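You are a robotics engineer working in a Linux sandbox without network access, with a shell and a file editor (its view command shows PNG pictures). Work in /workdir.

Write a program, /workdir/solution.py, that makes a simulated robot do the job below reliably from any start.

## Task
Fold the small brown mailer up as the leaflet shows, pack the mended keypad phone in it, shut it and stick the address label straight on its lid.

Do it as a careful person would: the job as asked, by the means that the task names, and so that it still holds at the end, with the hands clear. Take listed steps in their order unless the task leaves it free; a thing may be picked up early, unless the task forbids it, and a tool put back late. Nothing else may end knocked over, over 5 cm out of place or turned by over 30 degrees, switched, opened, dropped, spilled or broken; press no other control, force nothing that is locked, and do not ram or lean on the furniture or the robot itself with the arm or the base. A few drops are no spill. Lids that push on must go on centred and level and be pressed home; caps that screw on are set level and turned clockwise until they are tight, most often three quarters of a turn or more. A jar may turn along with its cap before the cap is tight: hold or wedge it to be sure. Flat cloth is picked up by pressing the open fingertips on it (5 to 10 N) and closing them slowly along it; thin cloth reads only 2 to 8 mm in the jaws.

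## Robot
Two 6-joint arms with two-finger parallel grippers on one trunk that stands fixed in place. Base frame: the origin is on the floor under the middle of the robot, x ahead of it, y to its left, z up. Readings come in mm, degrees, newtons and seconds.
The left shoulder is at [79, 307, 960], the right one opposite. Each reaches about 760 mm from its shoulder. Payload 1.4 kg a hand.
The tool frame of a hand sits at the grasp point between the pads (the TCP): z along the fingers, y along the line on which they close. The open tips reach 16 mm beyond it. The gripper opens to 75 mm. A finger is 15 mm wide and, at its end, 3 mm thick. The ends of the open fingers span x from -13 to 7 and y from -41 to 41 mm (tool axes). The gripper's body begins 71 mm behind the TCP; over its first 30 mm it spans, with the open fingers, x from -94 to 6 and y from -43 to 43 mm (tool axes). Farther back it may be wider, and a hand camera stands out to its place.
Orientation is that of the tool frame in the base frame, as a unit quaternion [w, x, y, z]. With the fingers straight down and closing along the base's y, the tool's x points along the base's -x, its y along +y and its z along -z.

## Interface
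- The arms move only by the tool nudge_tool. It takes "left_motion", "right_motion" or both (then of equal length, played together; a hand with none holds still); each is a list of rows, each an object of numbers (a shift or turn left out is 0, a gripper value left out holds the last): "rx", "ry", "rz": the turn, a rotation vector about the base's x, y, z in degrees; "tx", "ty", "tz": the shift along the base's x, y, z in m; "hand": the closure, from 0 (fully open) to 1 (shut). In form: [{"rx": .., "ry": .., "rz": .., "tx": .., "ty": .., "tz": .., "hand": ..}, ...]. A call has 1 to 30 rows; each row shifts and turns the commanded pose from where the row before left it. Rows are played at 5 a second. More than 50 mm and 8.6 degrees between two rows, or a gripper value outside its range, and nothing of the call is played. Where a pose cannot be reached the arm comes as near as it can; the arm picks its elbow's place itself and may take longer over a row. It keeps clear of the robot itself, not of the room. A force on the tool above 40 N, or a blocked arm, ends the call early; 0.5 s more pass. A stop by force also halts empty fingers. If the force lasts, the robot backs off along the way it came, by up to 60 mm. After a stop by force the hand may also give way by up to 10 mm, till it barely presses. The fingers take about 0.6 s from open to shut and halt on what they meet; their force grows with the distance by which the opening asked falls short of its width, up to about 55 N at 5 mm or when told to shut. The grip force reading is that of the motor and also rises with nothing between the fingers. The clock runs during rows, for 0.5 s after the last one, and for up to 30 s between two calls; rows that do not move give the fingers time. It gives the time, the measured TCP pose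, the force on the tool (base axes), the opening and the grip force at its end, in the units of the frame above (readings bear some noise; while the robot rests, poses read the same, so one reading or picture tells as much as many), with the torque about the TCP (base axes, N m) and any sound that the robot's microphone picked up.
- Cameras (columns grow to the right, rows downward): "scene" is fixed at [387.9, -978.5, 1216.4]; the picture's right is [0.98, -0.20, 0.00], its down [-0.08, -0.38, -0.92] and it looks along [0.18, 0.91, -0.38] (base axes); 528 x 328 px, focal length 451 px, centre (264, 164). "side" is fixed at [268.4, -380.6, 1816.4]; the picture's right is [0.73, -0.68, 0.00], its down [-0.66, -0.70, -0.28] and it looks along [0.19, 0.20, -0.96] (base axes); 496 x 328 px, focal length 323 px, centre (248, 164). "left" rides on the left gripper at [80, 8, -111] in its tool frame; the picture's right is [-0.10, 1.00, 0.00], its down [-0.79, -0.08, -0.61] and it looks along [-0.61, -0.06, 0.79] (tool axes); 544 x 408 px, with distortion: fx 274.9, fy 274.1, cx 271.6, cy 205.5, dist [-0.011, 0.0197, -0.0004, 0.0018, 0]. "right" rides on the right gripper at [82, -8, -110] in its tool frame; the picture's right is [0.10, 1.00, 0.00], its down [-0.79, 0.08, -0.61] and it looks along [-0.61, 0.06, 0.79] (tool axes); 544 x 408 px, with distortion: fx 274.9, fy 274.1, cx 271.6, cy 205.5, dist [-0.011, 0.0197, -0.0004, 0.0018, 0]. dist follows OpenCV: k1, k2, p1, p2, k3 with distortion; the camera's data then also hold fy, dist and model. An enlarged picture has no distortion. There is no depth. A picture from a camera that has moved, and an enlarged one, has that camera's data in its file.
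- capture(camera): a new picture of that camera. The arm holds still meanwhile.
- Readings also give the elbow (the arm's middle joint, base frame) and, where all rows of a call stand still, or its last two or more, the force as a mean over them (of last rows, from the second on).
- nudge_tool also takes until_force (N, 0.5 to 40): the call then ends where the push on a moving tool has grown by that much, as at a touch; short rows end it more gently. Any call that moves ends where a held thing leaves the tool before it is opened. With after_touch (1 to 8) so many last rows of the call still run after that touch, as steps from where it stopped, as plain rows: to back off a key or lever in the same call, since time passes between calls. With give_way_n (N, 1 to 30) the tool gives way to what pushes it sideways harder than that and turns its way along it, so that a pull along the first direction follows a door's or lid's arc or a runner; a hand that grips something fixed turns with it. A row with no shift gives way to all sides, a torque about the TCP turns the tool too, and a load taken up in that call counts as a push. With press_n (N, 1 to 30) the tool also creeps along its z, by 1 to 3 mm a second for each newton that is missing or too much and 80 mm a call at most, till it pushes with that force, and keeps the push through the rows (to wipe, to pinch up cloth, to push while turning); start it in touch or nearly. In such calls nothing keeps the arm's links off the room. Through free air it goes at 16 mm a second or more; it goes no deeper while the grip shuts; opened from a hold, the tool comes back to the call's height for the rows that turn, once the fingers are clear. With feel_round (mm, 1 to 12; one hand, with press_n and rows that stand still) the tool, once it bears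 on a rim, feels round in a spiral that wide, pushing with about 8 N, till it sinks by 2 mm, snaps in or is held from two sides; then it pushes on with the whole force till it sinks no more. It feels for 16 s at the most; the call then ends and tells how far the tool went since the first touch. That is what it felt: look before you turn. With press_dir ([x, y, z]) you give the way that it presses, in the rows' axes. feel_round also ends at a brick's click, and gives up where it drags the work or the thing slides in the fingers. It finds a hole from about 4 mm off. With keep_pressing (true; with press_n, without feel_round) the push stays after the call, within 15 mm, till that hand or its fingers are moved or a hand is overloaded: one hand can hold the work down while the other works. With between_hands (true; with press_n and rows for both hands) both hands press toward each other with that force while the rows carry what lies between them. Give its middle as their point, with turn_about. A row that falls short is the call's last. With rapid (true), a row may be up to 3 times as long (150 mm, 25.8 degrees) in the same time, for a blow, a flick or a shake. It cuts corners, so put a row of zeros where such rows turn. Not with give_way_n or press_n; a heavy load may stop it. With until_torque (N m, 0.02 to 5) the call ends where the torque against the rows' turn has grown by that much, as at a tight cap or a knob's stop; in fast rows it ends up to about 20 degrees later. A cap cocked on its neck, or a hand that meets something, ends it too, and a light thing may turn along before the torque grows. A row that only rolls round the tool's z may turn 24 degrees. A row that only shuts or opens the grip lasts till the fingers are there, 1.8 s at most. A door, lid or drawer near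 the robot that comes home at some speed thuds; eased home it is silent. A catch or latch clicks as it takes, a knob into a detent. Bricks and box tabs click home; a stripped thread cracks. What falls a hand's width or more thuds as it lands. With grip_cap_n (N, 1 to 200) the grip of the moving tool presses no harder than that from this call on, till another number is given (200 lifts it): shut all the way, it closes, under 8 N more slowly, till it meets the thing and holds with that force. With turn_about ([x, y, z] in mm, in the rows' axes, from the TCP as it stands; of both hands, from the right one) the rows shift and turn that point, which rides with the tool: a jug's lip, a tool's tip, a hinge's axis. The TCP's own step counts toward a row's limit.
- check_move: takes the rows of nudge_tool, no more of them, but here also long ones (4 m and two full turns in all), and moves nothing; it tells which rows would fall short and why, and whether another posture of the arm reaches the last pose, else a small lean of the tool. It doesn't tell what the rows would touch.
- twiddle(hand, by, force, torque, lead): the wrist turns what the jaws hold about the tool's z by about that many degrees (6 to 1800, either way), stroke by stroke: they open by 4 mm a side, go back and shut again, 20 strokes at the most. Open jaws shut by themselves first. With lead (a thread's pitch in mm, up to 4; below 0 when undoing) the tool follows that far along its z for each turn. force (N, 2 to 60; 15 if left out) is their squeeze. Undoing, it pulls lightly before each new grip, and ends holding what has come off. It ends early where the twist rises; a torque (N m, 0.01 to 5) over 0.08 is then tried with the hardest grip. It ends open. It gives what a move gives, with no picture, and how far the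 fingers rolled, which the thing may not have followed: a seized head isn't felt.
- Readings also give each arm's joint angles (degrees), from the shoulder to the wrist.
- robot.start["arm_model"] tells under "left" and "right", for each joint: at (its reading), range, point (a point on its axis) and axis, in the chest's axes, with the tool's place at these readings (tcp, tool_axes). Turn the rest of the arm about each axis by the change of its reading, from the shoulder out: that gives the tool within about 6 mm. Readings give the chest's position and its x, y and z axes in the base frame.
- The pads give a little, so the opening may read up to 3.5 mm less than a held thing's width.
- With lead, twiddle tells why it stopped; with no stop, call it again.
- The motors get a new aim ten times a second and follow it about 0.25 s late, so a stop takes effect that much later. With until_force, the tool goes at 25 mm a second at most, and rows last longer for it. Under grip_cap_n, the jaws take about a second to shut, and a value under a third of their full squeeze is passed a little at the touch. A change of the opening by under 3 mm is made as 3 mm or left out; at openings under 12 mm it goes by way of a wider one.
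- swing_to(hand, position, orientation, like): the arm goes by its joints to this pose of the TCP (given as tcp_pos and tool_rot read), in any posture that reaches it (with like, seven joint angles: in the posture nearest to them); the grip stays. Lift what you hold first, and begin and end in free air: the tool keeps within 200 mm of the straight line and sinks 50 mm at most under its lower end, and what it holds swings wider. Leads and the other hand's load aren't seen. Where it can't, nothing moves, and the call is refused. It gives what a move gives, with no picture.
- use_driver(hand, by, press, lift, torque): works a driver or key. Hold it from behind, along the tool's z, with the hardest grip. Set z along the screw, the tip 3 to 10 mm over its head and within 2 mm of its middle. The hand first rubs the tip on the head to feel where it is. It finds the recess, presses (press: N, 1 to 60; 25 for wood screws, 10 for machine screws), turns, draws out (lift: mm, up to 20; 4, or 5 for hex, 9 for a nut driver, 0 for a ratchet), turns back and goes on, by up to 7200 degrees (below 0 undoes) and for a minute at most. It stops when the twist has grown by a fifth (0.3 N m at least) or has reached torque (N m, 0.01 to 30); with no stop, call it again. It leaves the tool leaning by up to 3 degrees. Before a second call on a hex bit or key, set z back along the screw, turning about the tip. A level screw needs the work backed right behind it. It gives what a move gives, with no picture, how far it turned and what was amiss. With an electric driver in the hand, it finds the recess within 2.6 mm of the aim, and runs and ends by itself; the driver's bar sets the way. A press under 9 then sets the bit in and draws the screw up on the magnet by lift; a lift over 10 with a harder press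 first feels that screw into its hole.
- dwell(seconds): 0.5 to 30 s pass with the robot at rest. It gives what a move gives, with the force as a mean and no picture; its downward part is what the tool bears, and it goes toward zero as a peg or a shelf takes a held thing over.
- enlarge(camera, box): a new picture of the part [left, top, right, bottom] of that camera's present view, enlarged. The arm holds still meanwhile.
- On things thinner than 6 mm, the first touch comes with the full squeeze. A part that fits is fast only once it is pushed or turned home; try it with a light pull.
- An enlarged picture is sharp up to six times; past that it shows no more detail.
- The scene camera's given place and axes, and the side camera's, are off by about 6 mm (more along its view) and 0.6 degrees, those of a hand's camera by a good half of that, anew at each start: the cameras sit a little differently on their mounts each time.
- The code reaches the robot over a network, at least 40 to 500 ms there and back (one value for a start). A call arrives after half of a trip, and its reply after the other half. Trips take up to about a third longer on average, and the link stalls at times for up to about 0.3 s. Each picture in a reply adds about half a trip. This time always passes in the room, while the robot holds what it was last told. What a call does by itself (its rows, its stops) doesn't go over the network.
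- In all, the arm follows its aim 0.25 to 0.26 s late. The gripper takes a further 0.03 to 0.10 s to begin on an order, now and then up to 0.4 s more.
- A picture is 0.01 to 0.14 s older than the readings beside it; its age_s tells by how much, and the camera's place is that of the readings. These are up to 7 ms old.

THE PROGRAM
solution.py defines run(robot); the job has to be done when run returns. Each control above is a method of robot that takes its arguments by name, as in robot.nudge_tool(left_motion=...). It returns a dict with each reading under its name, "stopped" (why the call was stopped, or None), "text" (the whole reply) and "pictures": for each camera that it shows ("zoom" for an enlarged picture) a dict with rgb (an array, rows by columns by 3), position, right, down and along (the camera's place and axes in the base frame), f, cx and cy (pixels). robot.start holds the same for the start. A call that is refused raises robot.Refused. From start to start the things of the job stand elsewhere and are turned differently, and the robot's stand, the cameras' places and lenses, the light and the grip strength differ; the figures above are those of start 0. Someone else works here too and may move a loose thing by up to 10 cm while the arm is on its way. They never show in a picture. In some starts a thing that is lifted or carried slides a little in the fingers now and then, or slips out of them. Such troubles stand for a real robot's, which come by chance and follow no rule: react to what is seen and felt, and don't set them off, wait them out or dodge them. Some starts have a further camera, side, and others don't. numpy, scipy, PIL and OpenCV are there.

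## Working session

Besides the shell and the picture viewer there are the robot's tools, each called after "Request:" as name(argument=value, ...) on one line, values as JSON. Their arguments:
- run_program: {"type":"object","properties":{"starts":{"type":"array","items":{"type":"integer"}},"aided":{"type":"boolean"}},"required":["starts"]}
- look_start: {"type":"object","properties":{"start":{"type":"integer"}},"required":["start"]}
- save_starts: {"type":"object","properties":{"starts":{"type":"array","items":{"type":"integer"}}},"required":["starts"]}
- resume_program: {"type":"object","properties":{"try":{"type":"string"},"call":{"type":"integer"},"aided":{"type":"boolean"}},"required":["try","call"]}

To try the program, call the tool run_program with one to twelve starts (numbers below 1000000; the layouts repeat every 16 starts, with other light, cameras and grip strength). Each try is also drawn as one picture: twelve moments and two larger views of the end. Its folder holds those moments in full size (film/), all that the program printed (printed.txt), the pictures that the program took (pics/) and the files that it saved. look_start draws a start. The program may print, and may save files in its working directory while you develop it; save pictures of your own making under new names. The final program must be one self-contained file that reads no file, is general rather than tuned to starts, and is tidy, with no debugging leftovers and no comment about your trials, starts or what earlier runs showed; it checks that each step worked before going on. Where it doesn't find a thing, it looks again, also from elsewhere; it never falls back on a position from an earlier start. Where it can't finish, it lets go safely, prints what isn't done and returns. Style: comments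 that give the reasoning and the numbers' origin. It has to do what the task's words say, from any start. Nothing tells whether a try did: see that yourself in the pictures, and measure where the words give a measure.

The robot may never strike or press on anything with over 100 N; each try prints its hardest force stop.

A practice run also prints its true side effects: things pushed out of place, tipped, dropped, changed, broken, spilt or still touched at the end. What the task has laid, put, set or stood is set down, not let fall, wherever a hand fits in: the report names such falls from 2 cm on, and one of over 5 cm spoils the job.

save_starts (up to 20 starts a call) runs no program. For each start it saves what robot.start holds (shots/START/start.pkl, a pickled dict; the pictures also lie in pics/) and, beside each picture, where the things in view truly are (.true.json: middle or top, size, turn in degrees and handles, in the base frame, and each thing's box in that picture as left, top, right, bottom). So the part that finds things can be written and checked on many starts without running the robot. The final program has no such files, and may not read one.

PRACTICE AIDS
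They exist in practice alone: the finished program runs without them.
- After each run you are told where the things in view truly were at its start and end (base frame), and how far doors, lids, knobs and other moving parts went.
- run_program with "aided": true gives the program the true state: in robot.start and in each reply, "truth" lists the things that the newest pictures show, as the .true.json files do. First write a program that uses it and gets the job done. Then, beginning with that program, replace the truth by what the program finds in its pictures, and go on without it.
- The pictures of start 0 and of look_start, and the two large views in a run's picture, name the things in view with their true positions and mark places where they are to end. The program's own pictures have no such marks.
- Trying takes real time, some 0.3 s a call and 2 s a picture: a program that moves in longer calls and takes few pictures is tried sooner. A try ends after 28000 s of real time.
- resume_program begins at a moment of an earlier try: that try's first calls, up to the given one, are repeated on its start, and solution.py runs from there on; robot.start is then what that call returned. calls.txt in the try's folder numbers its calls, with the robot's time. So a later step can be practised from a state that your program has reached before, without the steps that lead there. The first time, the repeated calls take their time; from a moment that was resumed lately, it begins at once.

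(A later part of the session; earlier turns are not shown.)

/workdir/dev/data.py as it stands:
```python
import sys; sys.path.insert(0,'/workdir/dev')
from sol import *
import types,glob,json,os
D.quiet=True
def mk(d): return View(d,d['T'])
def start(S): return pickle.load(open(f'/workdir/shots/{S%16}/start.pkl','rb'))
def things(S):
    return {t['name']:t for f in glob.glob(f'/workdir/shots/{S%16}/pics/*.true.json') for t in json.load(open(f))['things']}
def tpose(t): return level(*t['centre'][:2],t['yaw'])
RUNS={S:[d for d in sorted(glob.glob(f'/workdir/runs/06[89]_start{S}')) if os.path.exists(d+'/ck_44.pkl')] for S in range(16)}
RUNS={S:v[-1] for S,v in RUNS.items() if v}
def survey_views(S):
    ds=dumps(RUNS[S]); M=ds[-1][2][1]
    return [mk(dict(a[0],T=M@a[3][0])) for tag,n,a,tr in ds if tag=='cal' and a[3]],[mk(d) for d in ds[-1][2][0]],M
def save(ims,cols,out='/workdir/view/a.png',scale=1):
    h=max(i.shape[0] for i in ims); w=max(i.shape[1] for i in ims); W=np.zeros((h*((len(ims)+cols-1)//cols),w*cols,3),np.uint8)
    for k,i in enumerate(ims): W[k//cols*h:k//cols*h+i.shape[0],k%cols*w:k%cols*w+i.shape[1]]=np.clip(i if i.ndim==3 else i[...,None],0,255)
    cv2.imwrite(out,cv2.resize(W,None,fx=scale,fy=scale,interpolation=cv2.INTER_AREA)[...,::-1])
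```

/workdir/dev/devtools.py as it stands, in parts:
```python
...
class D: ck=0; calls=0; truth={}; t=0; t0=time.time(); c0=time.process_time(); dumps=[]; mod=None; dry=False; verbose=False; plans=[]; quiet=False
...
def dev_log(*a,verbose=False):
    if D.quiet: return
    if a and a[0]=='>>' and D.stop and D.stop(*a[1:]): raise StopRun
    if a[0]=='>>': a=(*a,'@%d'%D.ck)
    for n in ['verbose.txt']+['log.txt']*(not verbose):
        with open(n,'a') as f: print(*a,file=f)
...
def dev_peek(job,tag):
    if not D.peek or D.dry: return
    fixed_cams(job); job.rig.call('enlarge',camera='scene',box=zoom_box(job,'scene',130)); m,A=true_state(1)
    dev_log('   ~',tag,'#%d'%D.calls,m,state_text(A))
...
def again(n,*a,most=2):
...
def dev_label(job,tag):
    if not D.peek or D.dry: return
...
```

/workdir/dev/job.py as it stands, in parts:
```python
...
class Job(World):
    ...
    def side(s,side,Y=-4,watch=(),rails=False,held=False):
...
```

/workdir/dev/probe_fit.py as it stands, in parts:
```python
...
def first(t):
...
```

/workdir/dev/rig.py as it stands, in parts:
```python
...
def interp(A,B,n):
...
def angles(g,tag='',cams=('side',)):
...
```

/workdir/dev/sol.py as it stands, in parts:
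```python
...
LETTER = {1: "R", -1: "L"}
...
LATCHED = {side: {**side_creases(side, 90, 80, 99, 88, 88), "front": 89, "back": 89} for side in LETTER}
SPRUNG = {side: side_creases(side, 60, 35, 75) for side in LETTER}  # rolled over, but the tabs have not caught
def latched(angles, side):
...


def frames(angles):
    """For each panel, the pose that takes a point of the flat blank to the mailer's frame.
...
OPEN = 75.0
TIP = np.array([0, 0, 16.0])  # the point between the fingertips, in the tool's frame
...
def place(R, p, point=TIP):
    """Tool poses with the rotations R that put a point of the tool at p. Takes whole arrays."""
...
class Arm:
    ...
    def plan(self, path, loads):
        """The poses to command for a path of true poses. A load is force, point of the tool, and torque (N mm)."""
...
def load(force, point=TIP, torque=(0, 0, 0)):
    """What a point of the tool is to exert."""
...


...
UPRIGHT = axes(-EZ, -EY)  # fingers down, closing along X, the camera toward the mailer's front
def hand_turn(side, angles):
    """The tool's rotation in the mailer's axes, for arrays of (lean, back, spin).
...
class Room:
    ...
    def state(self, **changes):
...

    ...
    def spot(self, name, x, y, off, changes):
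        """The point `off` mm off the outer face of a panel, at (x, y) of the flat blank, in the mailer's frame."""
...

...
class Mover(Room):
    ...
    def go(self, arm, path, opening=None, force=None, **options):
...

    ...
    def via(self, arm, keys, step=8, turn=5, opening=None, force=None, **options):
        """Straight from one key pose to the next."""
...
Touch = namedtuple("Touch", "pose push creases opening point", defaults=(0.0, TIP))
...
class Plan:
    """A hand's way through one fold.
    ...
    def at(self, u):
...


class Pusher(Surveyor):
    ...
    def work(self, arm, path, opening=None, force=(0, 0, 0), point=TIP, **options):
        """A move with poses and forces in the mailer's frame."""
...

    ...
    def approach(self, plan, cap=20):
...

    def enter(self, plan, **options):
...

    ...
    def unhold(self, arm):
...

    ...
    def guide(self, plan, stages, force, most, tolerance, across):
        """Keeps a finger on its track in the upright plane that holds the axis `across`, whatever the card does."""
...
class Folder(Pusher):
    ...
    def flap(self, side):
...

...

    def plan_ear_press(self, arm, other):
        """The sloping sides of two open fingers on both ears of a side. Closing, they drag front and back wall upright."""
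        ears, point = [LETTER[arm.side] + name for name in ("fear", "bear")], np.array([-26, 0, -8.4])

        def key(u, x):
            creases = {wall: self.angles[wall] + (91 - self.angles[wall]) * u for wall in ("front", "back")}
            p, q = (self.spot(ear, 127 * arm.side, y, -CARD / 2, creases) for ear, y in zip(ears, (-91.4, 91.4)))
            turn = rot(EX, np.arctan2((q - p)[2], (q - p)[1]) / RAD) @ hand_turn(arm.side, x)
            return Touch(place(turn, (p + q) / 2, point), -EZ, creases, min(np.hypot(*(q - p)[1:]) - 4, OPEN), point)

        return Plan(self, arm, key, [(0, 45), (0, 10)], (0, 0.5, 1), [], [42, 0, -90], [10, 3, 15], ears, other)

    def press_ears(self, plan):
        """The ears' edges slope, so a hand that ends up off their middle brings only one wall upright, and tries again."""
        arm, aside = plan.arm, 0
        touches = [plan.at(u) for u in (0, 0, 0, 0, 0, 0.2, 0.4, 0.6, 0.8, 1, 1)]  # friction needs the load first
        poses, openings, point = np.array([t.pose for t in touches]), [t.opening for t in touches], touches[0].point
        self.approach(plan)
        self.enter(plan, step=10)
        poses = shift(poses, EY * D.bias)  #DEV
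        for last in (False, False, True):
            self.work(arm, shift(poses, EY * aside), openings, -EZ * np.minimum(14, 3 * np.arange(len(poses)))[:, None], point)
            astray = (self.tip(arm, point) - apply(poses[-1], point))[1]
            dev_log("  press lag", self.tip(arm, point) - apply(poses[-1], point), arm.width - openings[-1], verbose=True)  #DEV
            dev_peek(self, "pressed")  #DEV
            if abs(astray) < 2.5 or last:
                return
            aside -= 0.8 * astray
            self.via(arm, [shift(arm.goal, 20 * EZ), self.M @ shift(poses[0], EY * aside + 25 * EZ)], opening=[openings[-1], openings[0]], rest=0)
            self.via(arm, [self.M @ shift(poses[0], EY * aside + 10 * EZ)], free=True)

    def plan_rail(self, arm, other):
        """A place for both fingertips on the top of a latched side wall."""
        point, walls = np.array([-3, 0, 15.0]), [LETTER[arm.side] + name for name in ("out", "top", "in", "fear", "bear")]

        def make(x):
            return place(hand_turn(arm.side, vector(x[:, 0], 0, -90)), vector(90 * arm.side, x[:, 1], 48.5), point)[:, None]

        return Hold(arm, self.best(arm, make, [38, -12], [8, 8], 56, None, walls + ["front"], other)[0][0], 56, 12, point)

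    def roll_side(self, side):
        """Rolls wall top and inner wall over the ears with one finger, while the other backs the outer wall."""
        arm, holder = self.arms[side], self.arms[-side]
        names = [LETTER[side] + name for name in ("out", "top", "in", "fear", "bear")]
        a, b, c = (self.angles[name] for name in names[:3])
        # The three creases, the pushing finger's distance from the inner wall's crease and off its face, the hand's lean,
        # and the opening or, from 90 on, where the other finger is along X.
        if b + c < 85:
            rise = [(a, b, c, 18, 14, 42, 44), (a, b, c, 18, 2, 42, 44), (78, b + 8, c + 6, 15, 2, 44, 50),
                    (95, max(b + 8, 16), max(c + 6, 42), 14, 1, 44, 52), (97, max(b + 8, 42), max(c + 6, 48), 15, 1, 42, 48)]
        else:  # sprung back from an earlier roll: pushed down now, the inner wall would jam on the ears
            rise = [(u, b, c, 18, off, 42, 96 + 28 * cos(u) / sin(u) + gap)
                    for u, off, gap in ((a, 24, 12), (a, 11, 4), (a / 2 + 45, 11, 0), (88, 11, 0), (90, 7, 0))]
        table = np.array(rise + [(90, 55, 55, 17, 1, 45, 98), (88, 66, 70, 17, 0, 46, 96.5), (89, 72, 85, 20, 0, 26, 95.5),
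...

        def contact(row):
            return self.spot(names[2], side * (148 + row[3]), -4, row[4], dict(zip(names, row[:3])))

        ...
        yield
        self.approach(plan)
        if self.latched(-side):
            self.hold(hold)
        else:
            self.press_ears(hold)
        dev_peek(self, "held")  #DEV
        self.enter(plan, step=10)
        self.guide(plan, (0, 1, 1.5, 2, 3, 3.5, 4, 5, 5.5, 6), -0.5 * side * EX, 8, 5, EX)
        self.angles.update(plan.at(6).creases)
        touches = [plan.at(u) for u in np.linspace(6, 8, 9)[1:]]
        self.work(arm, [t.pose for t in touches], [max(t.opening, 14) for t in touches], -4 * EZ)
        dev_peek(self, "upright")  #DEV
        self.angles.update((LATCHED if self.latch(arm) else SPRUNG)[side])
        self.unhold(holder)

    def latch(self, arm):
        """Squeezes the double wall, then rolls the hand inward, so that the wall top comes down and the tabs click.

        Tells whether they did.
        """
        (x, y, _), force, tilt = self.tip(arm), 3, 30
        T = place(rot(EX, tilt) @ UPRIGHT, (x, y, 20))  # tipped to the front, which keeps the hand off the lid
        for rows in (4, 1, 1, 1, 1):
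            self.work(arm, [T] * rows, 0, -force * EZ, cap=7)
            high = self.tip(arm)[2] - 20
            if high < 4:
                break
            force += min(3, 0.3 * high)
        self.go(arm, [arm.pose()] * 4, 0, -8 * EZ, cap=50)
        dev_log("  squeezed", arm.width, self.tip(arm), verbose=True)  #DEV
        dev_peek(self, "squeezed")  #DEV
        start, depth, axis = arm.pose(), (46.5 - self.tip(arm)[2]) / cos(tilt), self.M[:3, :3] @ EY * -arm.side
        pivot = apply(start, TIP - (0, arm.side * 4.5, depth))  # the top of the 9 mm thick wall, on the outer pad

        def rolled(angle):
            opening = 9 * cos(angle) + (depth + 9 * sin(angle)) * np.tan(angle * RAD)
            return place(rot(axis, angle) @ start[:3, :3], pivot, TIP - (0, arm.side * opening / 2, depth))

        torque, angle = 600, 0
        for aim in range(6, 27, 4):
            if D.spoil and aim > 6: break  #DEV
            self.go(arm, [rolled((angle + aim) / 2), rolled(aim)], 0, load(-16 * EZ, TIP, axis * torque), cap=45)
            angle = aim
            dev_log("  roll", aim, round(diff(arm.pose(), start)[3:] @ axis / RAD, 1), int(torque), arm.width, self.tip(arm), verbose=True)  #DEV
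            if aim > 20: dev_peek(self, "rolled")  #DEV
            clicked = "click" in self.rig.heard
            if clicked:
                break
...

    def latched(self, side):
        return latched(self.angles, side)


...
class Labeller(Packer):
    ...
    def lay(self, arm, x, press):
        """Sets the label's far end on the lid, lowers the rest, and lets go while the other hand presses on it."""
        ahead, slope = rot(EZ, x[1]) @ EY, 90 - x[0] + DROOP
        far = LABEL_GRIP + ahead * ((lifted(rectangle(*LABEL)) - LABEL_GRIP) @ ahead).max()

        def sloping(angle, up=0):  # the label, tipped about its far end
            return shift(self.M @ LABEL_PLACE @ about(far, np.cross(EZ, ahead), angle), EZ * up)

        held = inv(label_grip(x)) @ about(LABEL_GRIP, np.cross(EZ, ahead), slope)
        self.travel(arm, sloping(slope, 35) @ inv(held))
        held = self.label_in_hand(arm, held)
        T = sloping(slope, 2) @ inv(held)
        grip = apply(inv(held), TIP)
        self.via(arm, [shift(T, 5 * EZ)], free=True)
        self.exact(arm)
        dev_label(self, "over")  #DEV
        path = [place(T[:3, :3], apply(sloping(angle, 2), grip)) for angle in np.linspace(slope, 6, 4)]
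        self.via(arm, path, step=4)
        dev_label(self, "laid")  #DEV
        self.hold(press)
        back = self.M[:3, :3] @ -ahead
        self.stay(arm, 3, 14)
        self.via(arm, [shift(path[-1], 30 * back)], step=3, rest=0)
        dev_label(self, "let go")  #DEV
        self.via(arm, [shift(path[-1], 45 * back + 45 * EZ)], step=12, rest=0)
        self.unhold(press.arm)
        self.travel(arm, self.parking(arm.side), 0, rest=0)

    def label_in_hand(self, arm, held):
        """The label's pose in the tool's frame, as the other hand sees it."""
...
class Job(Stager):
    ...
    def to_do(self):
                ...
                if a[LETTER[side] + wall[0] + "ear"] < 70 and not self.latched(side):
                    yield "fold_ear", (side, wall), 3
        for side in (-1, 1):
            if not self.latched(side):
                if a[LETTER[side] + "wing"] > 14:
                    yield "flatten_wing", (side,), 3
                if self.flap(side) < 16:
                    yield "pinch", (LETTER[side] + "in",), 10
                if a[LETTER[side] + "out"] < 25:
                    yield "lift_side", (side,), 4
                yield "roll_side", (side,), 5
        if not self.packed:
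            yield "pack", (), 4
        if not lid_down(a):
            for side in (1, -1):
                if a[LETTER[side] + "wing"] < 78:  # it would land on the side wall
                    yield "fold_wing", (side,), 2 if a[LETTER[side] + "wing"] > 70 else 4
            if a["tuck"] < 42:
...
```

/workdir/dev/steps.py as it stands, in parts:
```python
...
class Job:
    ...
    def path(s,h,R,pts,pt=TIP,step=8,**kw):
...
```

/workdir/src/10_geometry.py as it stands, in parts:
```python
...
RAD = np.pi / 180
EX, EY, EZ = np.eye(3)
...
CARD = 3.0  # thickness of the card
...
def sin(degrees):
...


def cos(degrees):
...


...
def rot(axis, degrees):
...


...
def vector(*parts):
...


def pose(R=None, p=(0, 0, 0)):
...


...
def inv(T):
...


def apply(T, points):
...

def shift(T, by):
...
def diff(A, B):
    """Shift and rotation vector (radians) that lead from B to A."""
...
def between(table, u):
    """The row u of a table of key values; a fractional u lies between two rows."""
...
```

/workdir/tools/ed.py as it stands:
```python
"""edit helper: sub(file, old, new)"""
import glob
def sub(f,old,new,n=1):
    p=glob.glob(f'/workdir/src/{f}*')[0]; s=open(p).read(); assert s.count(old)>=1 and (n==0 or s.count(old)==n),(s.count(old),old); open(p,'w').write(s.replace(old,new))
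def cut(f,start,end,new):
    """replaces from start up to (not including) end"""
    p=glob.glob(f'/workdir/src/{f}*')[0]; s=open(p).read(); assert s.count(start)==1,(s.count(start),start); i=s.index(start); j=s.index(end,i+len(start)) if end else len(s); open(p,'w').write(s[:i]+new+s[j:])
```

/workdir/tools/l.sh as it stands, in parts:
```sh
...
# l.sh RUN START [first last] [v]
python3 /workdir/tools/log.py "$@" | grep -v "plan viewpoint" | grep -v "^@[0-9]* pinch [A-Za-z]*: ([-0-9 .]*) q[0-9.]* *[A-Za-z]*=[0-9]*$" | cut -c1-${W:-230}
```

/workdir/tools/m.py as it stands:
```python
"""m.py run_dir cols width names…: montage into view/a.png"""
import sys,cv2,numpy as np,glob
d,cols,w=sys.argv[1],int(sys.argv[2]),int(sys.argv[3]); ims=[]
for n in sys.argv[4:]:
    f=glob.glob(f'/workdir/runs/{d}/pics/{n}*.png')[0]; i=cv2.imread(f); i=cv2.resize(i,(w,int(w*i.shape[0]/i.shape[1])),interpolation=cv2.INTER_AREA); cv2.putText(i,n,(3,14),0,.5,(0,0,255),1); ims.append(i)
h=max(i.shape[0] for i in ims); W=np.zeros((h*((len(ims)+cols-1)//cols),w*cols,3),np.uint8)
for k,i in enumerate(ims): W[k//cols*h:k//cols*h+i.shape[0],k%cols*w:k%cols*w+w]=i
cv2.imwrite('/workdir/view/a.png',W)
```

View /workdir/view/a.png

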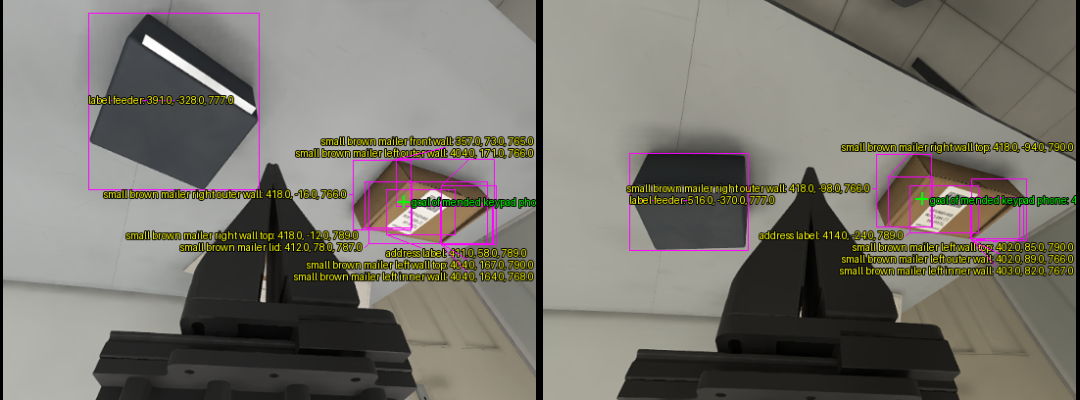

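```bash
cd /workdir; ls runs/080_start34/pics/*.png | tail -8; python3 tools/m.py 080_start34 3 500 $(ls runs/080_start34/pics/*.png | tail -6 | xargs -n1 basename | sed 's/.png//'); for d in runs/07[789]_start*; do if grep -q "dabbed" $d/verbose.txt 2>/dev/null; then echo $d $(grep "^\[#" $d/verbose.txt | tail -2 | head -1 | cut -c1-90); grep "~ over\|~ laid\|let go\|dabbed\|on lid" $d/verbose.txt | sed "s/label {'centre'://; s/'tilt.*//" | tr '\n' ' ' | tr -s ' '; echo; fi; done
```

```text
runs/080_start34/pics/775_left.png
runs/080_start34/pics/776_right.png
runs/080_start34/pics/789_left.png
runs/080_start34/pics/790_right.png
runs/080_start34/pics/793_right.png
runs/080_start34/pics/799_left.png
runs/080_start34/pics/821_left.png
runs/080_start34/pics/822_right.png
runs/077_start21 [#582 t1129 wall1343 cpu42] [404. 4. -87.] Lbear=89 Lfear=90 Lin=100 Lout=90 Ltop=79 Lwi
 ~ over #596 [400. -3. -88.] [415.0, -24.0, 825.0], 'yaw': -90.0, ~ laid #598 [400. -3. -88.] [404.0, -24.0, 798.0], 'yaw': -91.0, ~ let go #604 [399. -4. -87.] [401.0, -25.0, 790.0], 'yaw': -91.0, ~ dabbed #614 [399. -4. -87.] [401.0, -25.0, 789.0], 'yaw': -91.0, 
runs/077_start24 [#633 t1222 wall1461 cpu62] [418. 11. -84.] Lbear=90 Lfear=90 Lin=101 Lout=90 Ltop=78 Lwi
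 ~ over #646 [416. 4. -85.] [428.0, -14.0, 822.0], 'yaw': -85.0, ~ laid #648 [416. 4. -85.] [421.0, -15.0, 798.0], 'yaw': -86.0, ~ let go #654 [415. 4. -85.] [418.0, -16.0, 789.0], 'yaw': -86.0, ~ dabbed #664 [415. 4. -85.] [418.0, -16.0, 789.0], 'yaw': -86.0, 
runs/077_start27 [#590 t1166 wall1420 cpu42] [398. -1. -91.] Lbear=90 Lfear=90 Lin=100 Lout=90 Ltop=79 Lwi
 ~ over #604 [397. 5. -90.] [407.0, -14.0, 821.0], 'yaw': -90.0, ~ laid #606 [397. 5. -90.] [400.0, -13.0, 796.0], 'yaw': -90.0, ~ let go #612 [396. 5. -91.] [397.0, -13.0, 790.0], 'yaw': -90.0, ~ dabbed #622 [396. 5. -91.] [397.0, -13.0, 789.0], 'yaw': -90.0, 
runs/077_start31 [#663 t1268 wall1531 cpu83] [408. 86. -80.] Lbear=90 Lfear=90 Lin=101 Lout=90 Ltop=78 Lwi
 ~ over #677 [407. 88. -80.] [422.0, 75.0, 823.0], 'yaw': -80.0, ~ laid #679 [406. 88. -80.] [411.0, 72.0, 798.0], 'yaw': -80.0, ~ let go #685 [405. 86. -80.] [408.0, 71.0, 790.0], 'yaw': -80.0, ~ dabbed #695 [405. 87. -80.] [408.0, 72.0, 789.0], 'yaw': -80.0, 
```

View /workdir/view/a.png

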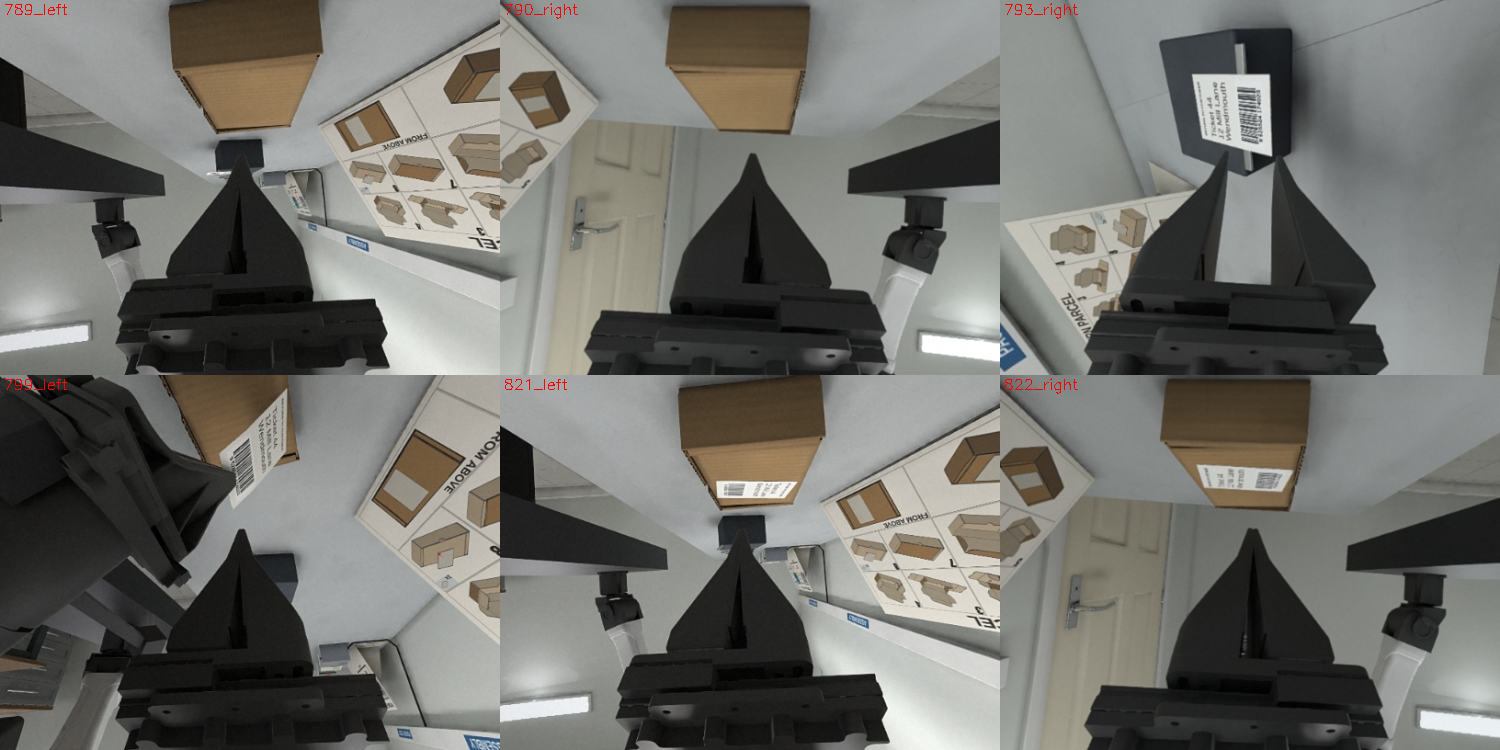

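```bash
cd /workdir; for d in runs/078_start26 runs/078_start30 runs/079_start28; do echo $d; awk '/>> stick_label/{c=1} c' $d/verbose.txt | grep "in hand\|on lid\|close-up\|^\[#\|~" | cut -c1-150;  grep "^\[#" $d/verbose.txt | tail -2 | head -1 | cut -c1-120; done; cat src/55_things.py | sed -n 1,129p; grep -n "def viewpoint" -A22 src/70_survey.py; grep -n "def close_views" -A50 src/70_survey.py
```

```text
runs/078_start26
  close-up [-5.7 -0.7  1.6  0.   0.   0.5]
  in hand [-0.7  0.9  2.  -0.7  0.6 -0.7] 0.85
[#589 t1221 wall1473 cpu159] [412.  -4. -89.] q0.95  Lout=91 Lwing=84(89!) Rout=91 Rwing=82(89!) back=92 front=90 lid=86 tuck=90
  on lid [-0.3  2.8  0.7  0.2] 0.56
[#555 t1137 wall1369 cpu156] [412.  -5. -89.] q0.99  Lout=89 Lwing=84(89!) Rout=93 Rwing=82(89!) back=92 front=90 lid=86
runs/078_start30
  close-up [ 6.6  0.3 -3.9  0.   0.   0.1]
  in hand [ 1.3 -0.4 -0.8 -5.6  0.6 -0.4] 0.77
[#621 t1277 wall1549 cpu173] [419.  14. -85.] q0.98  Lout=89 Lwing=84(89!) Rout=95 Rwing=82(89!) back=92 front=90 lid=87 tuck=90
  on lid [-2.8 -0.2  3.5  0.4] 0.56
[#589 t1194 wall1430 cpu168] [418.  14. -85.] q0.98  Lout=90 Lwing=84(89!) Rout=94 Rwing=82(89!) back=92 front=90 lid=86
runs/079_start28
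  close-up [-1.9 -1.6  0.4  0.   0.   0.4]
  in hand [ 2.5  2.1  1.9 -0.   0.3 -0.4] 0.89
[#658 t1329 wall1704 cpu182] [409.   1. -87.] q0.96  Lout=91 Lwing=82(89!) Rout=92 Rwing=82(89!) back=92 front=90 lid=87 tuck=90
  on lid [-2.6  2.9 -0.4 -1.3] 0.58
[#627 t1248 wall1601 cpu180] [411.   1. -87.] q0.98  Lout=92 Lwing=82(89!) Rout=93 Rwing=82(89!) back=93 front=90 lid=86


# ---------------------------------------------------------------------------------------------------- other things
# Sizes as measured in calibrated pictures; the leaflet is an A3 board that leans back on a stand.
PHONE = np.array([112, 48, 17.0])
FEEDER = np.array([120, 118, 75.0])
LABEL = np.array([60, 90.0])
LABEL_OUT = 38  # the label's middle lies this far in front of the feeder's
LEAFLET = np.array([420, 297.0])
LEAFLET_SLOPE = 60


def mosaic(views, image, grid):
    """The median of what the views show at the points of a grid; only what truly lies there is sharp in it."""
    layers = []
    for view in views:
        pixels = view.project(grid)
        layers.append(np.where(view.inside(pixels) & (view.sample(view.hidden, pixels) < 0.1),
                               view.sample(image(view), pixels), np.nan))
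    layers, count = np.sort(layers, 0), np.isfinite(layers).sum(0)
    return np.take_along_axis(layers, np.maximum(count - 1, 0)[None] // 2, 0)[0]


def find_bench(views, M):
    """The bench's near edge (x) and left edge (y), and the pose of the leaflet's foot; None if that is not seen.

    The bench is square to the robot. It is the coolest grey in sight; floor, walls and paper are all warmer.
    """
    grid = ground_grid((550, 50), (400, 550), TABLE, 4)
    warm = cv2.medianBlur(np.float32(np.nan_to_num(mosaic(views, lambda view: view.warmth, grid), nan=-1)), 3)
    known = (warm > -0.1) & (BLANK_SHAPE.distance(apply(inv(M), grid)) > 6)
    bench = np.clip((0.03 - warm) / 0.02, -1, 1) * known
    xs, ys = grid[0, :, 0], grid[:, 0, 1]
    # The corner that has the most bench beyond it and to its right.
    covered = np.cumsum(np.cumsum(bench[:, xs < 620][:, ::-1], 1)[:, ::-1], 0)
    j, i = np.unravel_index(covered.argmax(), covered.shape)
    near, left = xs[i], ys[j]
    paper = -bench * ((grid[..., 0] > near + 250) & (grid[..., 1] < left))
    foot, score = match_shape(paper, grid, rectangle(LEAFLET[0], 40) + (0, 20), range(-120, -59, 2), 24)
    return (near, left, foot) if score > 0.3 else None


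def blue_patches(view):
    """The outlines of blue things. The phone is blue all round its dark face, so their hulls show all of it."""
    blue = np.uint8((view.warmth < -0.35) & (view.rgb[..., 2] > 30))
    contours = cv2.findContours(cv2.morphologyEx(blue, cv2.MORPH_CLOSE, np.ones((9, 9))), cv2.RETR_EXTERNAL,
                                cv2.CHAIN_APPROX_SIMPLE)[0]
    return [hull for hull in map(cv2.convexHull, contours) if cv2.contourArea(hull) > 80]


def find_phone(views, floor=TABLE):
    """The pose of the middle of the phone's underside, or None. Fits a box with round corners to its silhouettes."""
    grid, patches, evidence = ground_grid((470, 0), (330, 520), floor + PHONE[2], 4), [], 0
    for view in views:
        patches.append(blue_patches(view))
        filled = cv2.drawContours(np.zeros_like(view.light), patches[-1], -1, 1.0, cv2.FILLED)
        evidence = evidence + view.seen_from_above(filled - (1 - filled) * (1 - view.hidden), grid)
    rough, score = match_shape(np.clip(evidence, -1, 1), grid, rectangle(*PHONE[:2]), range(-90, 90, 6), 16)
    if score < 0.4:
        return None
    corners = np.vstack([rectangle(*(PHONE[:2] - cut)) for cut in ((0, 12), (3.5, 3.5), (12, 0))])
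    corners = np.vstack([lifted(corners, 2), lifted(corners, PHONE[2] - 1)])
    directions, extents = np.array([(cos(a), sin(a)) for a in range(0, 360, 15)]), []
    for view, hulls in zip(views, patches):
        middle = view.project(rough[:3, 3]).tolist()
        for hull in (h[:, 0] + 0.5 for h in hulls if cv2.pointPolygonTest(h, middle, False) > 0):
            farthest = hull[(hull @ directions.T).argmax(0)]
            free = view.inside(farthest) & (view.sample(view.hidden, farthest + 4 * directions) < 0.1)
            extents.append((view, directions[free], (farthest * directions).sum(1)[free]))
    if sum(len(extent) for _, _, extent in extents) < 12:
        return None

    def misfit(x):  # x[3] lets the blur of the pictures widen all silhouettes alike
        points = apply(level(*x[:3], floor), corners)
        return np.concatenate([(view.project(points) @ ways.T).max(0) + x[3] - extent for view, ways, extent in extents])

    return level(*least_squares(misfit, [*xy_yaw(rough), 0], loss="cauchy", f_scale=0.7).x[:3], floor)


def unprinted(view, pixels):
    """The brightness with the label's print closed over."""
    return cv2.morphologyEx(view.light, cv2.MORPH_CLOSE, np.ones((pixels, pixels)))


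def whiteness(view):
    """+1 on the label, about 0 on the bench, and -1 on the dark feeder."""
    bench = np.median(view.light[(np.abs(view.warmth) < 0.03) & (view.light > 90)])
    return np.interp(unprinted(view, 9) / min(bench, 195), (0.45, 1, 1.2), (-1, 0, 1)) * (view.warmth < 0.08)


def fit_label(views, make, x, spread, reaches=(10, 6, 4, 3)):
    """Moves the label's outline make(x) onto its edges in the pictures; `spread` is how well x is known already.

    Gives x and the share of the outline that was found where the fit has it.
    """
    (points, along), start = edge_samples(rectangle(*LABEL), 3), np.r_[x, 0.0]
    images = [unprinted(view, 7) for view in views]
    x = start  # its last number lets the blur of the pictures widen the outline
    for reach in reaches:
        L, edges = make(x[:-1]), []
        for view, image in zip(views, images):
            found, normal, height = view.edges(image, apply(L, points), along @ L[:3, :3].T, reach, past_dark=True)
            edges.append((view, points[height > 12], found[height > 12], normal[height > 12]))

        def misfit(x):
            return np.concatenate([((view.project(apply(make(x[:-1]), p)) - found) * normal).sum(1) + x[-1]
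                                   for view, p, found, normal in edges] + [(x - start) / np.r_[spread, 0.3] * 0.5])

        fit = least_squares(misfit, x, loss="cauchy", f_scale=reach / 6)
        x = fit.x
    return x[:-1], (np.abs(fit.fun[:-len(x)]) < 1.5).sum() / len(points) / len(views)


def find_label(views, doubt=0.01):
    """The pose of the label on its feeder, or None. Its free end (-Y) points roughly at the robot.

    doubt: the mm by which its height may differ from the feeder's; only a close-up can tell that.
    """
    top = TABLE + FEEDER[2]
    grid, corners = ground_grid((470, 0), (330, 560), top, 3), lifted(rectangle(*LABEL))
    evidence = sum(view.seen_from_above(whiteness(view), grid) for view in views)
    rough, score = match_shape(np.clip(evidence / min(2, len(views)), -1, 1), grid, rectangle(*LABEL), range(-150, -29, 4), 12)
    views = [view for view in views if view.inside(view.project(apply(rough, corners))).all()
             and view.sample(whiteness(view), view.project(apply(rough, 0.8 * corners))).min() > 0]
    if score < 0.4 or not views:
        return None
    x, share = fit_label(views, lambda x: level(*x), [*xy_yaw(rough), top], [20, 20, 10, doubt])
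    dev_log("  label", x, round(score, 2), round(share, 2), len(views), verbose=True)  #DEV
    return level(*x) if share > 0.35 else None
106:    def viewpoint(self, arm, target, like, other=()):
107-        """A pose that has the target in the upper part of the picture, above the fingers. like: hand_tilt and distance."""
108-        def make(x):
109-            R = AHEAD @ hand_tilt(arm.side, x[:, 0], x[:, 1])
110-            camera = target - R @ (-sin(15), 0, cos(15)) * x[:, 2:]
111-            return inv(self.M) @ place(R, camera, arm.mount[:3, 3])[:, None]
112-
113-        return self.M @ self.best(arm, make, like, [15, 25, 60], 0, other=other)[0][0]
114-
115-    def close_views(self, tilt, azimuth, distance):
116-        """Each hand sees the mailer aslant from its own side."""
117-        height = max(apply(F, lifted(PANELS[name].outline.points))[:, 2].max() for name, F in frames(self.angles).items())
118-        target = apply(self.M, (0, 45 if self.angles["back"] < 50 else 5, min(height / 3, 45)))
119-        left = self.viewpoint(self.arms[-1], target, [tilt, azimuth, distance])
120-        right = self.viewpoint(self.arms[1], target, [tilt, azimuth, distance], swept(self.arms[-1], [left], 0))
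121-        self.travel_both({-1: left, 1: right}, 0, cap=20, rest=2)
122-        return [self.picture(arm) for arm in self.arms.values()]
123-
124-    def look(self):
125-        """Reads the mailer's place and creases anew. If it is not where it was, the search widens to the whole bench."""
126-        for attempt, like in enumerate(2 * [(27, 55, 335), (15, 80, 350)]):
127-            if attempt == 2:
128-                self.M = locate(self.overview(*OVERVIEWS[0]), level(450, 50, -90), self.angles, 330, 180)
115:    def close_views(self, tilt, azimuth, distance):
116-        """Each hand sees the mailer aslant from its own side."""
117-        height = max(apply(F, lifted(PANELS[name].outline.points))[:, 2].max() for name, F in frames(self.angles).items())
118-        target = apply(self.M, (0, 45 if self.angles["back"] < 50 else 5, min(height / 3, 45)))
119-        left = self.viewpoint(self.arms[-1], target, [tilt, azimuth, distance])
120-        right = self.viewpoint(self.arms[1], target, [tilt, azimuth, distance], swept(self.arms[-1], [left], 0))
121-        self.travel_both({-1: left, 1: right}, 0, cap=20, rest=2)
122-        return [self.picture(arm) for arm in self.arms.values()]
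123-
124-    def look(self):
125-        """Reads the mailer's place and creases anew. If it is not where it was, the search widens to the whole bench."""
126-        for attempt, like in enumerate(2 * [(27, 55, 335), (15, 80, 350)]):
127-            if attempt == 2:
128-                self.M = locate(self.overview(*OVERVIEWS[0]), level(450, 50, -90), self.angles, 330, 180)
129-            # Only from low down does a lid that is not quite shut stand out against the bench.
130-            views = self.close_views(*((50, 85, 310) if self.angles["lid"] > 60 and attempt == 0 else like))
131-            reading = read_mailer(views, self.M, self.angles, 50, 24)
132-            if reading.share < 0.9:
133-                reading = max(reading, read_mailer(views, self.M, self.angles, 140, 72), key=lambda r: r.share)
134-            moved = np.linalg.norm(reading.M[:3, 3] - self.M[:3, 3])
135-            dev_look(self, views, reading)  #DEV
136-            if reading.share > 0.7:
137-                self.M, self.angles = reading.M, reading.angles
138-            if reading.share > (0.7 if attempt else 0.85) and moved < 70:
139-                return views
140-        raise Lost("the mailer cannot be made out")
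```

```bash
cd /workdir; cat > /tmp/e.py <<'EOF'
import sys; sys.path.insert(0,'/workdir/tools')
from ed import *
cut('80',"    def plan_ear_press(self, arm, other):","    def plan_rail(self",'''    def plan_ear_press(self, arm, other):
        """The sloping sides of two open fingers on both ears of a side. Closing, they drag front and back wall upright.

        The back wall starts lower, bears the load and gets to its stop first. There it would jam the side wall, so the
        hand ends by rocking to the front, which leaves both at about 87 degrees.
        """
        ears, point = [LETTER[arm.side] + name for name in ("fear", "bear")], np.array([-26, 0, -8.4])

        def key(u, x):
            creases = dict(zip(("front", "back"), between([(self.angles["front"], self.angles["back"]), (91, 91), (96, 86)], u)))
            p, q = (self.spot(ear, 127 * arm.side, y, -CARD / 2, creases) for ear, y in zip(ears, (-91.4, 91.4)))
            turn = rot(EX, np.arctan2((q - p)[2], (q - p)[1]) / RAD) @ hand_turn(arm.side, x)
            return Touch(place(turn, (p + q) / 2, point), -EZ, creases, min(np.hypot(*(q - p)[1:]) - 4, OPEN), point)

        return Plan(self, arm, key, [(0, 45), (0, 10)], (0, 0.5, 1, 2), [], [42, 0, -90], [10, 3, 15], ears, other)

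    def press_ears(self, plan):
        """The ears' edges slope, so a hand that ends up off their middle brings only one wall upright, and tries again."""
        arm, aside = plan.arm, 0
        touches = [plan.at(u) for u in (0, 0, 0, 0, 0, 0.2, 0.4, 0.6, 0.8, 1, 1)]  # friction needs the load first
        poses, openings, point = np.array([t.pose for t in touches]), [t.opening for t in touches], touches[0].point
        self.approach(plan)
        self.enter(plan, step=10)
        for last in (False, False, True):
            self.work(arm, shift(poses, EY * aside), openings, -EZ * np.minimum(14, 3 * np.arange(len(poses)))[:, None], point)
            astray = (self.tip(arm, point) - apply(poses[-1], point))[1]
            dev_log("  press lag", self.tip(arm, point) - apply(poses[-1], point), round(arm.width - openings[-1], 1), verbose=True)  #DEV
            dev_peek(self, "pressed")  #DEV
            if abs(astray) < 3 or last:
                break
            aside -= 0.8 * astray
            self.via(arm, [shift(arm.goal, 20 * EZ), self.M @ shift(poses[0], EY * aside + 25 * EZ)], opening=[openings[-1], openings[0]], rest=0)
            self.via(arm, [self.M @ shift(poses[0], EY * aside + 10 * EZ)], free=True)
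        self.work(arm, [shift(plan.at(u).pose, EY * aside) for u in (1.3, 1.7, 2)], None, -14 * EZ, point)

''')
cut('80',"""        # The three creases, the pushing finger's distance""","""        def contact(row):""",'''
        def straddling(outer, gap, opening):
            """The row that has the backing finger `gap` behind the outer wall, and the other one clear above the inner wall."""
            creases = dict(zip(names, (outer, b, c)))
            tip = self.spot(names[0], side * np.interp(outer, (45, 90), (128, 115)), -4, gap + 3, creases)
            x, _, z = apply(inv(frames(self.state(**creases))[names[2]]), tip + opening * vector(-side * cos(42), 0, sin(42)))
            return outer, b, c, side * x - 148, -CARD - z, 42, opening

        # The three creases, the pushing finger's distance from the inner wall's crease and off its face, the hand's lean,
        # and the opening or, from 90 on, where the backing finger is along X.
        if b + c < 85:
            rise = [(a, b, c, 18, 14, 42, 44), (a, b, c, 18, 2, 42, 44), (78, b + 8, c + 6, 15, 2, 44, 50),
                    (95, max(b + 8, 16), max(c + 6, 42), 14, 1, 44, 52), (97, max(b + 8, 42), max(c + 6, 48), 15, 1, 42, 48)]
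        else:  # sprung back from an earlier roll: pushed down now, the inner wall would jam on the ears
            rise = [straddling(*row) for row in ((a, 8, OPEN), (a, 0, OPEN), (a / 2 + 45, 0, 68), (90, 0, 58), (92, 0, 48))]
        table = np.array(rise + [(90, 55, 55, 17, 1, 45, 98), (88, 66, 70, 17, 0, 46, 96.5), (89, 72, 85, 20, 0, 26, 95.5),
                                 (90, 70, 104, 24, 0, 0, 94.5)])

''')
cut('80',"""        self.guide(plan, (0, 1, 1.5, 2, 3, 3.5, 4, 5, 5.5, 6)""","""    def latched(self, side):""",'''        self.guide(plan, (0, 1, 1.5, 2, 3, 3.5, 4, 5, 5.5, 6), -0.5 * side * EX, 8, 5, EX)
        last = plan.at(6)
        self.angles.update(last.creases)
        clicked = np.linalg.norm(self.tip(arm, last.point) - apply(last.pose, last.point)) < 18 and self.latch(plan)
        # A wall that springs open again must not hang on the fingers.
        self.via(arm, [arm.pose()], opening=45 if clicked else OPEN, cap=20, rest=0)
        self.via(arm, [shift(arm.goal, 12 * EZ - (45 if clicked else 85) * arm.goal[:3, 2])], step=14, rest=0)
        self.angles.update((LATCHED if clicked else SPRUNG)[side])
        self.unhold(holder)

    def latch(self, plan):
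        """Squeezes the double wall and rolls its top down. Tells whether the tabs have clicked."""
        arm, touches = plan.arm, [plan.at(u) for u in np.linspace(6, 8, 9)[1:]]
        self.work(arm, [t.pose for t in touches], [max(t.opening, 14) for t in touches], -4 * EZ)
        dev_peek(self, "upright")  #DEV
        (x, y, _), force, tilt = self.tip(arm), 3, 30
        T = place(rot(EX, tilt) @ UPRIGHT, (x, y, 20))  # tipped to the front, which keeps the hand off the lid
        for rows in (4, 1, 1, 1, 1):
            self.work(arm, [T] * rows, 0, -force * EZ, cap=7)
            high = self.tip(arm)[2] - 20
            if high < 4 or arm.width < 5:
                break
            force += min(3, 0.3 * high)
        for _ in range(3):
            self.go(arm, [arm.pose()] * 4, 0, -8 * EZ, cap=200)
            dev_log("  squeezed", arm.width, self.tip(arm), verbose=True)  #DEV
            dev_peek(self, "squeezed")  #DEV
            if not 5 < arm.width < 30:  # three layers of card, or a little more while the tabs stand on the floor
                return False
            if self.stroke(arm, (46.5 - self.tip(arm)[2]) / cos(tilt)):
                return True
            if D.spoil: return False  #DEV
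        return False

    def stroke(self, arm, depth):
        """Rolls the hand inward over the wall's top, `depth` up its fingers. The inner fingertip drags the inner wall down."""
        start, axis = arm.pose(), self.M[:3, :3] @ EY * -arm.side
        pivot = apply(start, TIP - (0, arm.side * 4.5, depth))  # the top of the 9 mm thick wall, on the outer pad

        def rolled(angle):
            opening = 9 * cos(angle) + (depth + 9 * sin(angle)) * np.tan(angle * RAD)
            return place(rot(axis, angle) @ start[:3, :3], pivot, TIP - (0, arm.side * opening / 2, depth))

        torque, angle = 700, 0
        for aim in range(6, 27, 4):
            if D.spoil and aim > 6: break  #DEV
            self.go(arm, [rolled((angle + aim) / 2), rolled(aim)], 0, load(-16 * EZ, TIP, axis * torque))
            angle = aim
            dev_log("  roll", aim, round(diff(arm.pose(), start)[3:] @ axis / RAD, 1), int(torque), arm.width, self.tip(arm), verbose=True)  #DEV
            clicked = "click" in self.rig.heard
            if aim > 24 or clicked: dev_peek(self, "rolled")  #DEV
            if clicked:
                break
            torque = np.clip(torque + 150 * (aim - diff(arm.pose(), start)[3:] @ axis / RAD), 700, 2400)
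        self.go(arm, [rolled(angle)] * 4, 0, [load(-16 * f * EZ, TIP, axis * torque * f) for f in (0.75, 0.5, 0.25, 0)], cap=8)
        self.via(arm, [rolled(angle / 2), start], opening=[arm.width + 10, 24] if clicked else 0, rest=0)
        return clicked

''')
sub('90','''                if a[LETTER[side] + "out"] < 25:
''','''                if a[LETTER[side] + "out"] < 25 and self.flap(side) < 85:
''')
sub('86','''        held = self.label_in_hand(arm, held)
''','''        held = self.label_in_hand(arm, held)
        dev_label(self, "looked at")  #DEV
''')
EOF
python3 /tmp/e.py; grep -n "def between" -A6 src/10_geometry.py; grep -n "def again" -A6 dev/devtools.py; sed -n 95,107p dev/devtools.py | cut -c1-200; cat dev/fake.py | cut -c1-200
```

```text
137:def between(table, u):
138-    """The row u of a table of key values; a fractional u lies between two rows."""
139-    return np.array([np.interp(u, np.arange(len(table)), column) for column in np.transpose(table)])
140-
141-
142-def mirrored(half):
143-    """A whole outline from its right half."""
105:def again(n,*a,most=2):
106-    "true when a step other than a pinch has been tried `most` times, or the mailer was slid 4 times for it"
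107-    return (n!='pinch' and D.job.tries[n,a]>=most+(n=='raise_back')) or D.job.slides[n,a]>=4
108-def dev_label(job,tag):
109-    if not D.peek or D.dry: return
110-    fixed_cams(job); M=job.M; a=job.arms[1]; job.M=a.pose()@np.array([[1,0,0,0],[0,1,0,0],[0,0,1,45],[0,0,0,1.]]); box=zoom_box(job,'scene',70,0); job.M=M
111-    job.rig.call('enlarge',camera='scene',box=box); t=D.truth.get('address label',{}); m,A=true_state(1)
def dev_run(Job,robot,ck=None,first=None):
    try:
        if ck: job=dev_restore(Job,robot,glob.glob('/workdir/runs/%s_start*/ck_%d.pkl'%ck[:2] if len(ck)<3 else '/workdir/runs/%s_start%d/ck_%d.pkl'%(ck[0],ck[2],ck[1]))[0])
        else: D.job=job=Job(robot); job.survey()
        D.job=job
        if first: first(job)
        job.finish()
    except StopRun: pass
    except Exception: dev_log(traceback.format_exc()[-900:])
    dev_log('END',clock()); D.job.report()
def again(n,*a,most=2):
    "true when a step other than a pinch has been tried `most` times, or the mailer was slid 4 times for it"
    return (n!='pinch' and D.job.tries[n,a]>=most+(n=='raise_back')) or D.job.slides[n,a]>=4
"""Dry run: a perfect robot, and a look that takes every step as done."""
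import sys; sys.path.insert(0,'/workdir/dev')
from data import *
import sol
class Fake:
    class Refused(Exception): pass
    def __init__(s,S): s.start=start(S); s.w={'left':75.,'right':75.}; s.job=None; s.t=0; s.thing=3.; s.rows=0
    def reply(s):
        r={'stopped':None,'text':'heard: click','t':s.t}
        for a in s.job.arms.values():
            q=getattr(a,'goal_q',a.q); T=a.chain.forward(q); x,y,z,w=Rotation.from_matrix(T[:3,:3]).as_quat()
            r.update({a.name+'_tcp_pos':T[:3,3],a.name+'_tool_rot':[w,x,y,z],a.name+'_joint angles':np.insert(np.degrees(q),2,0),a.name+'_width':s.w[a.name]})
        return r
    def nudge_tool(s,**k):
        names=[f.name for f in traceback.extract_stack()]
        for h in s.w:
            if h+'_motion' in k:
                rows=k[h+'_motion']; assert 1<=len(rows)<=30 and all(np.isfinite(list(r.values())).all() for r in rows); n=len(rows)
                s.w[h]=max(75*(1-rows[-1]['hand']),48 if 'carry_phone' in names else 66*(s.w[h]>70 and k.get('grip_cap_n')==6))
        s.t+=n*.2+.5; return s.reply()
    def dwell(s,seconds): s.t+=seconds; return s.reply()
    def swing_to(s,**k): return s.reply()
    def capture(s,camera): return {'pictures':{camera:s.start['pictures'][camera]}}
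    def enlarge(s,camera,box): return {'pictures':{'zoom':s.start['pictures'][camera]}}
def dry(S,near=None):
    r=Fake(S); j=Job(r); r.job=j; th=things(S); D.dry=True; D.quiet=False
    j.M=tpose(th['small brown mailer']); P=tpose(th['mended keypad phone']); P[2,3]=740; j.note_phone(P); L=tpose(th['address label']); L[2,3]=815; j.note_label(L)
    j.near,j.left,*f=BENCH[S%16]; j.blocks["leaflet"]=(level(*f,740)@about((0,0,0),EX,60)@pose(None,(0,LEAFLET[1]/2,-40)),np.r_[LEAFLET/2,40])
    for a in j.arms.values(): a.learn=lambda:None
    return j
BENCH={1:(262,300,700,-50,-90),2:(182,344,603,5,-104),3:(174,248,634,-89,-98),4:(290,396,722,-23,-94),5:(286,308,726,-1,-98),6:(326,352,774,47,-88),8:(330,404,810,7,-86),9:(270,448,686,93,-94),11:(282
sol.read_mailer=lambda v,M,A,*a: sol.Reading(M,dict(A),1)
sol.Labeller.label_on_lid=lambda s,v: np.zeros(3)
def _phone(*a):
    f=sys._getframe(1).f_locals
    return f['target'] if len(a)>1 else D.job.phone
sol.find_phone=_phone
sol.find_label=lambda *a: D.job.label
sol.fit_label=lambda v,m,x,*a: (np.array(x),1)
if __name__=='__main__':
    for f in ('log.txt','verbose.txt'): open(f,'w')
    D.job=j=dry(int(sys.argv[1])); j.park(); j.finish(); j.report()
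```

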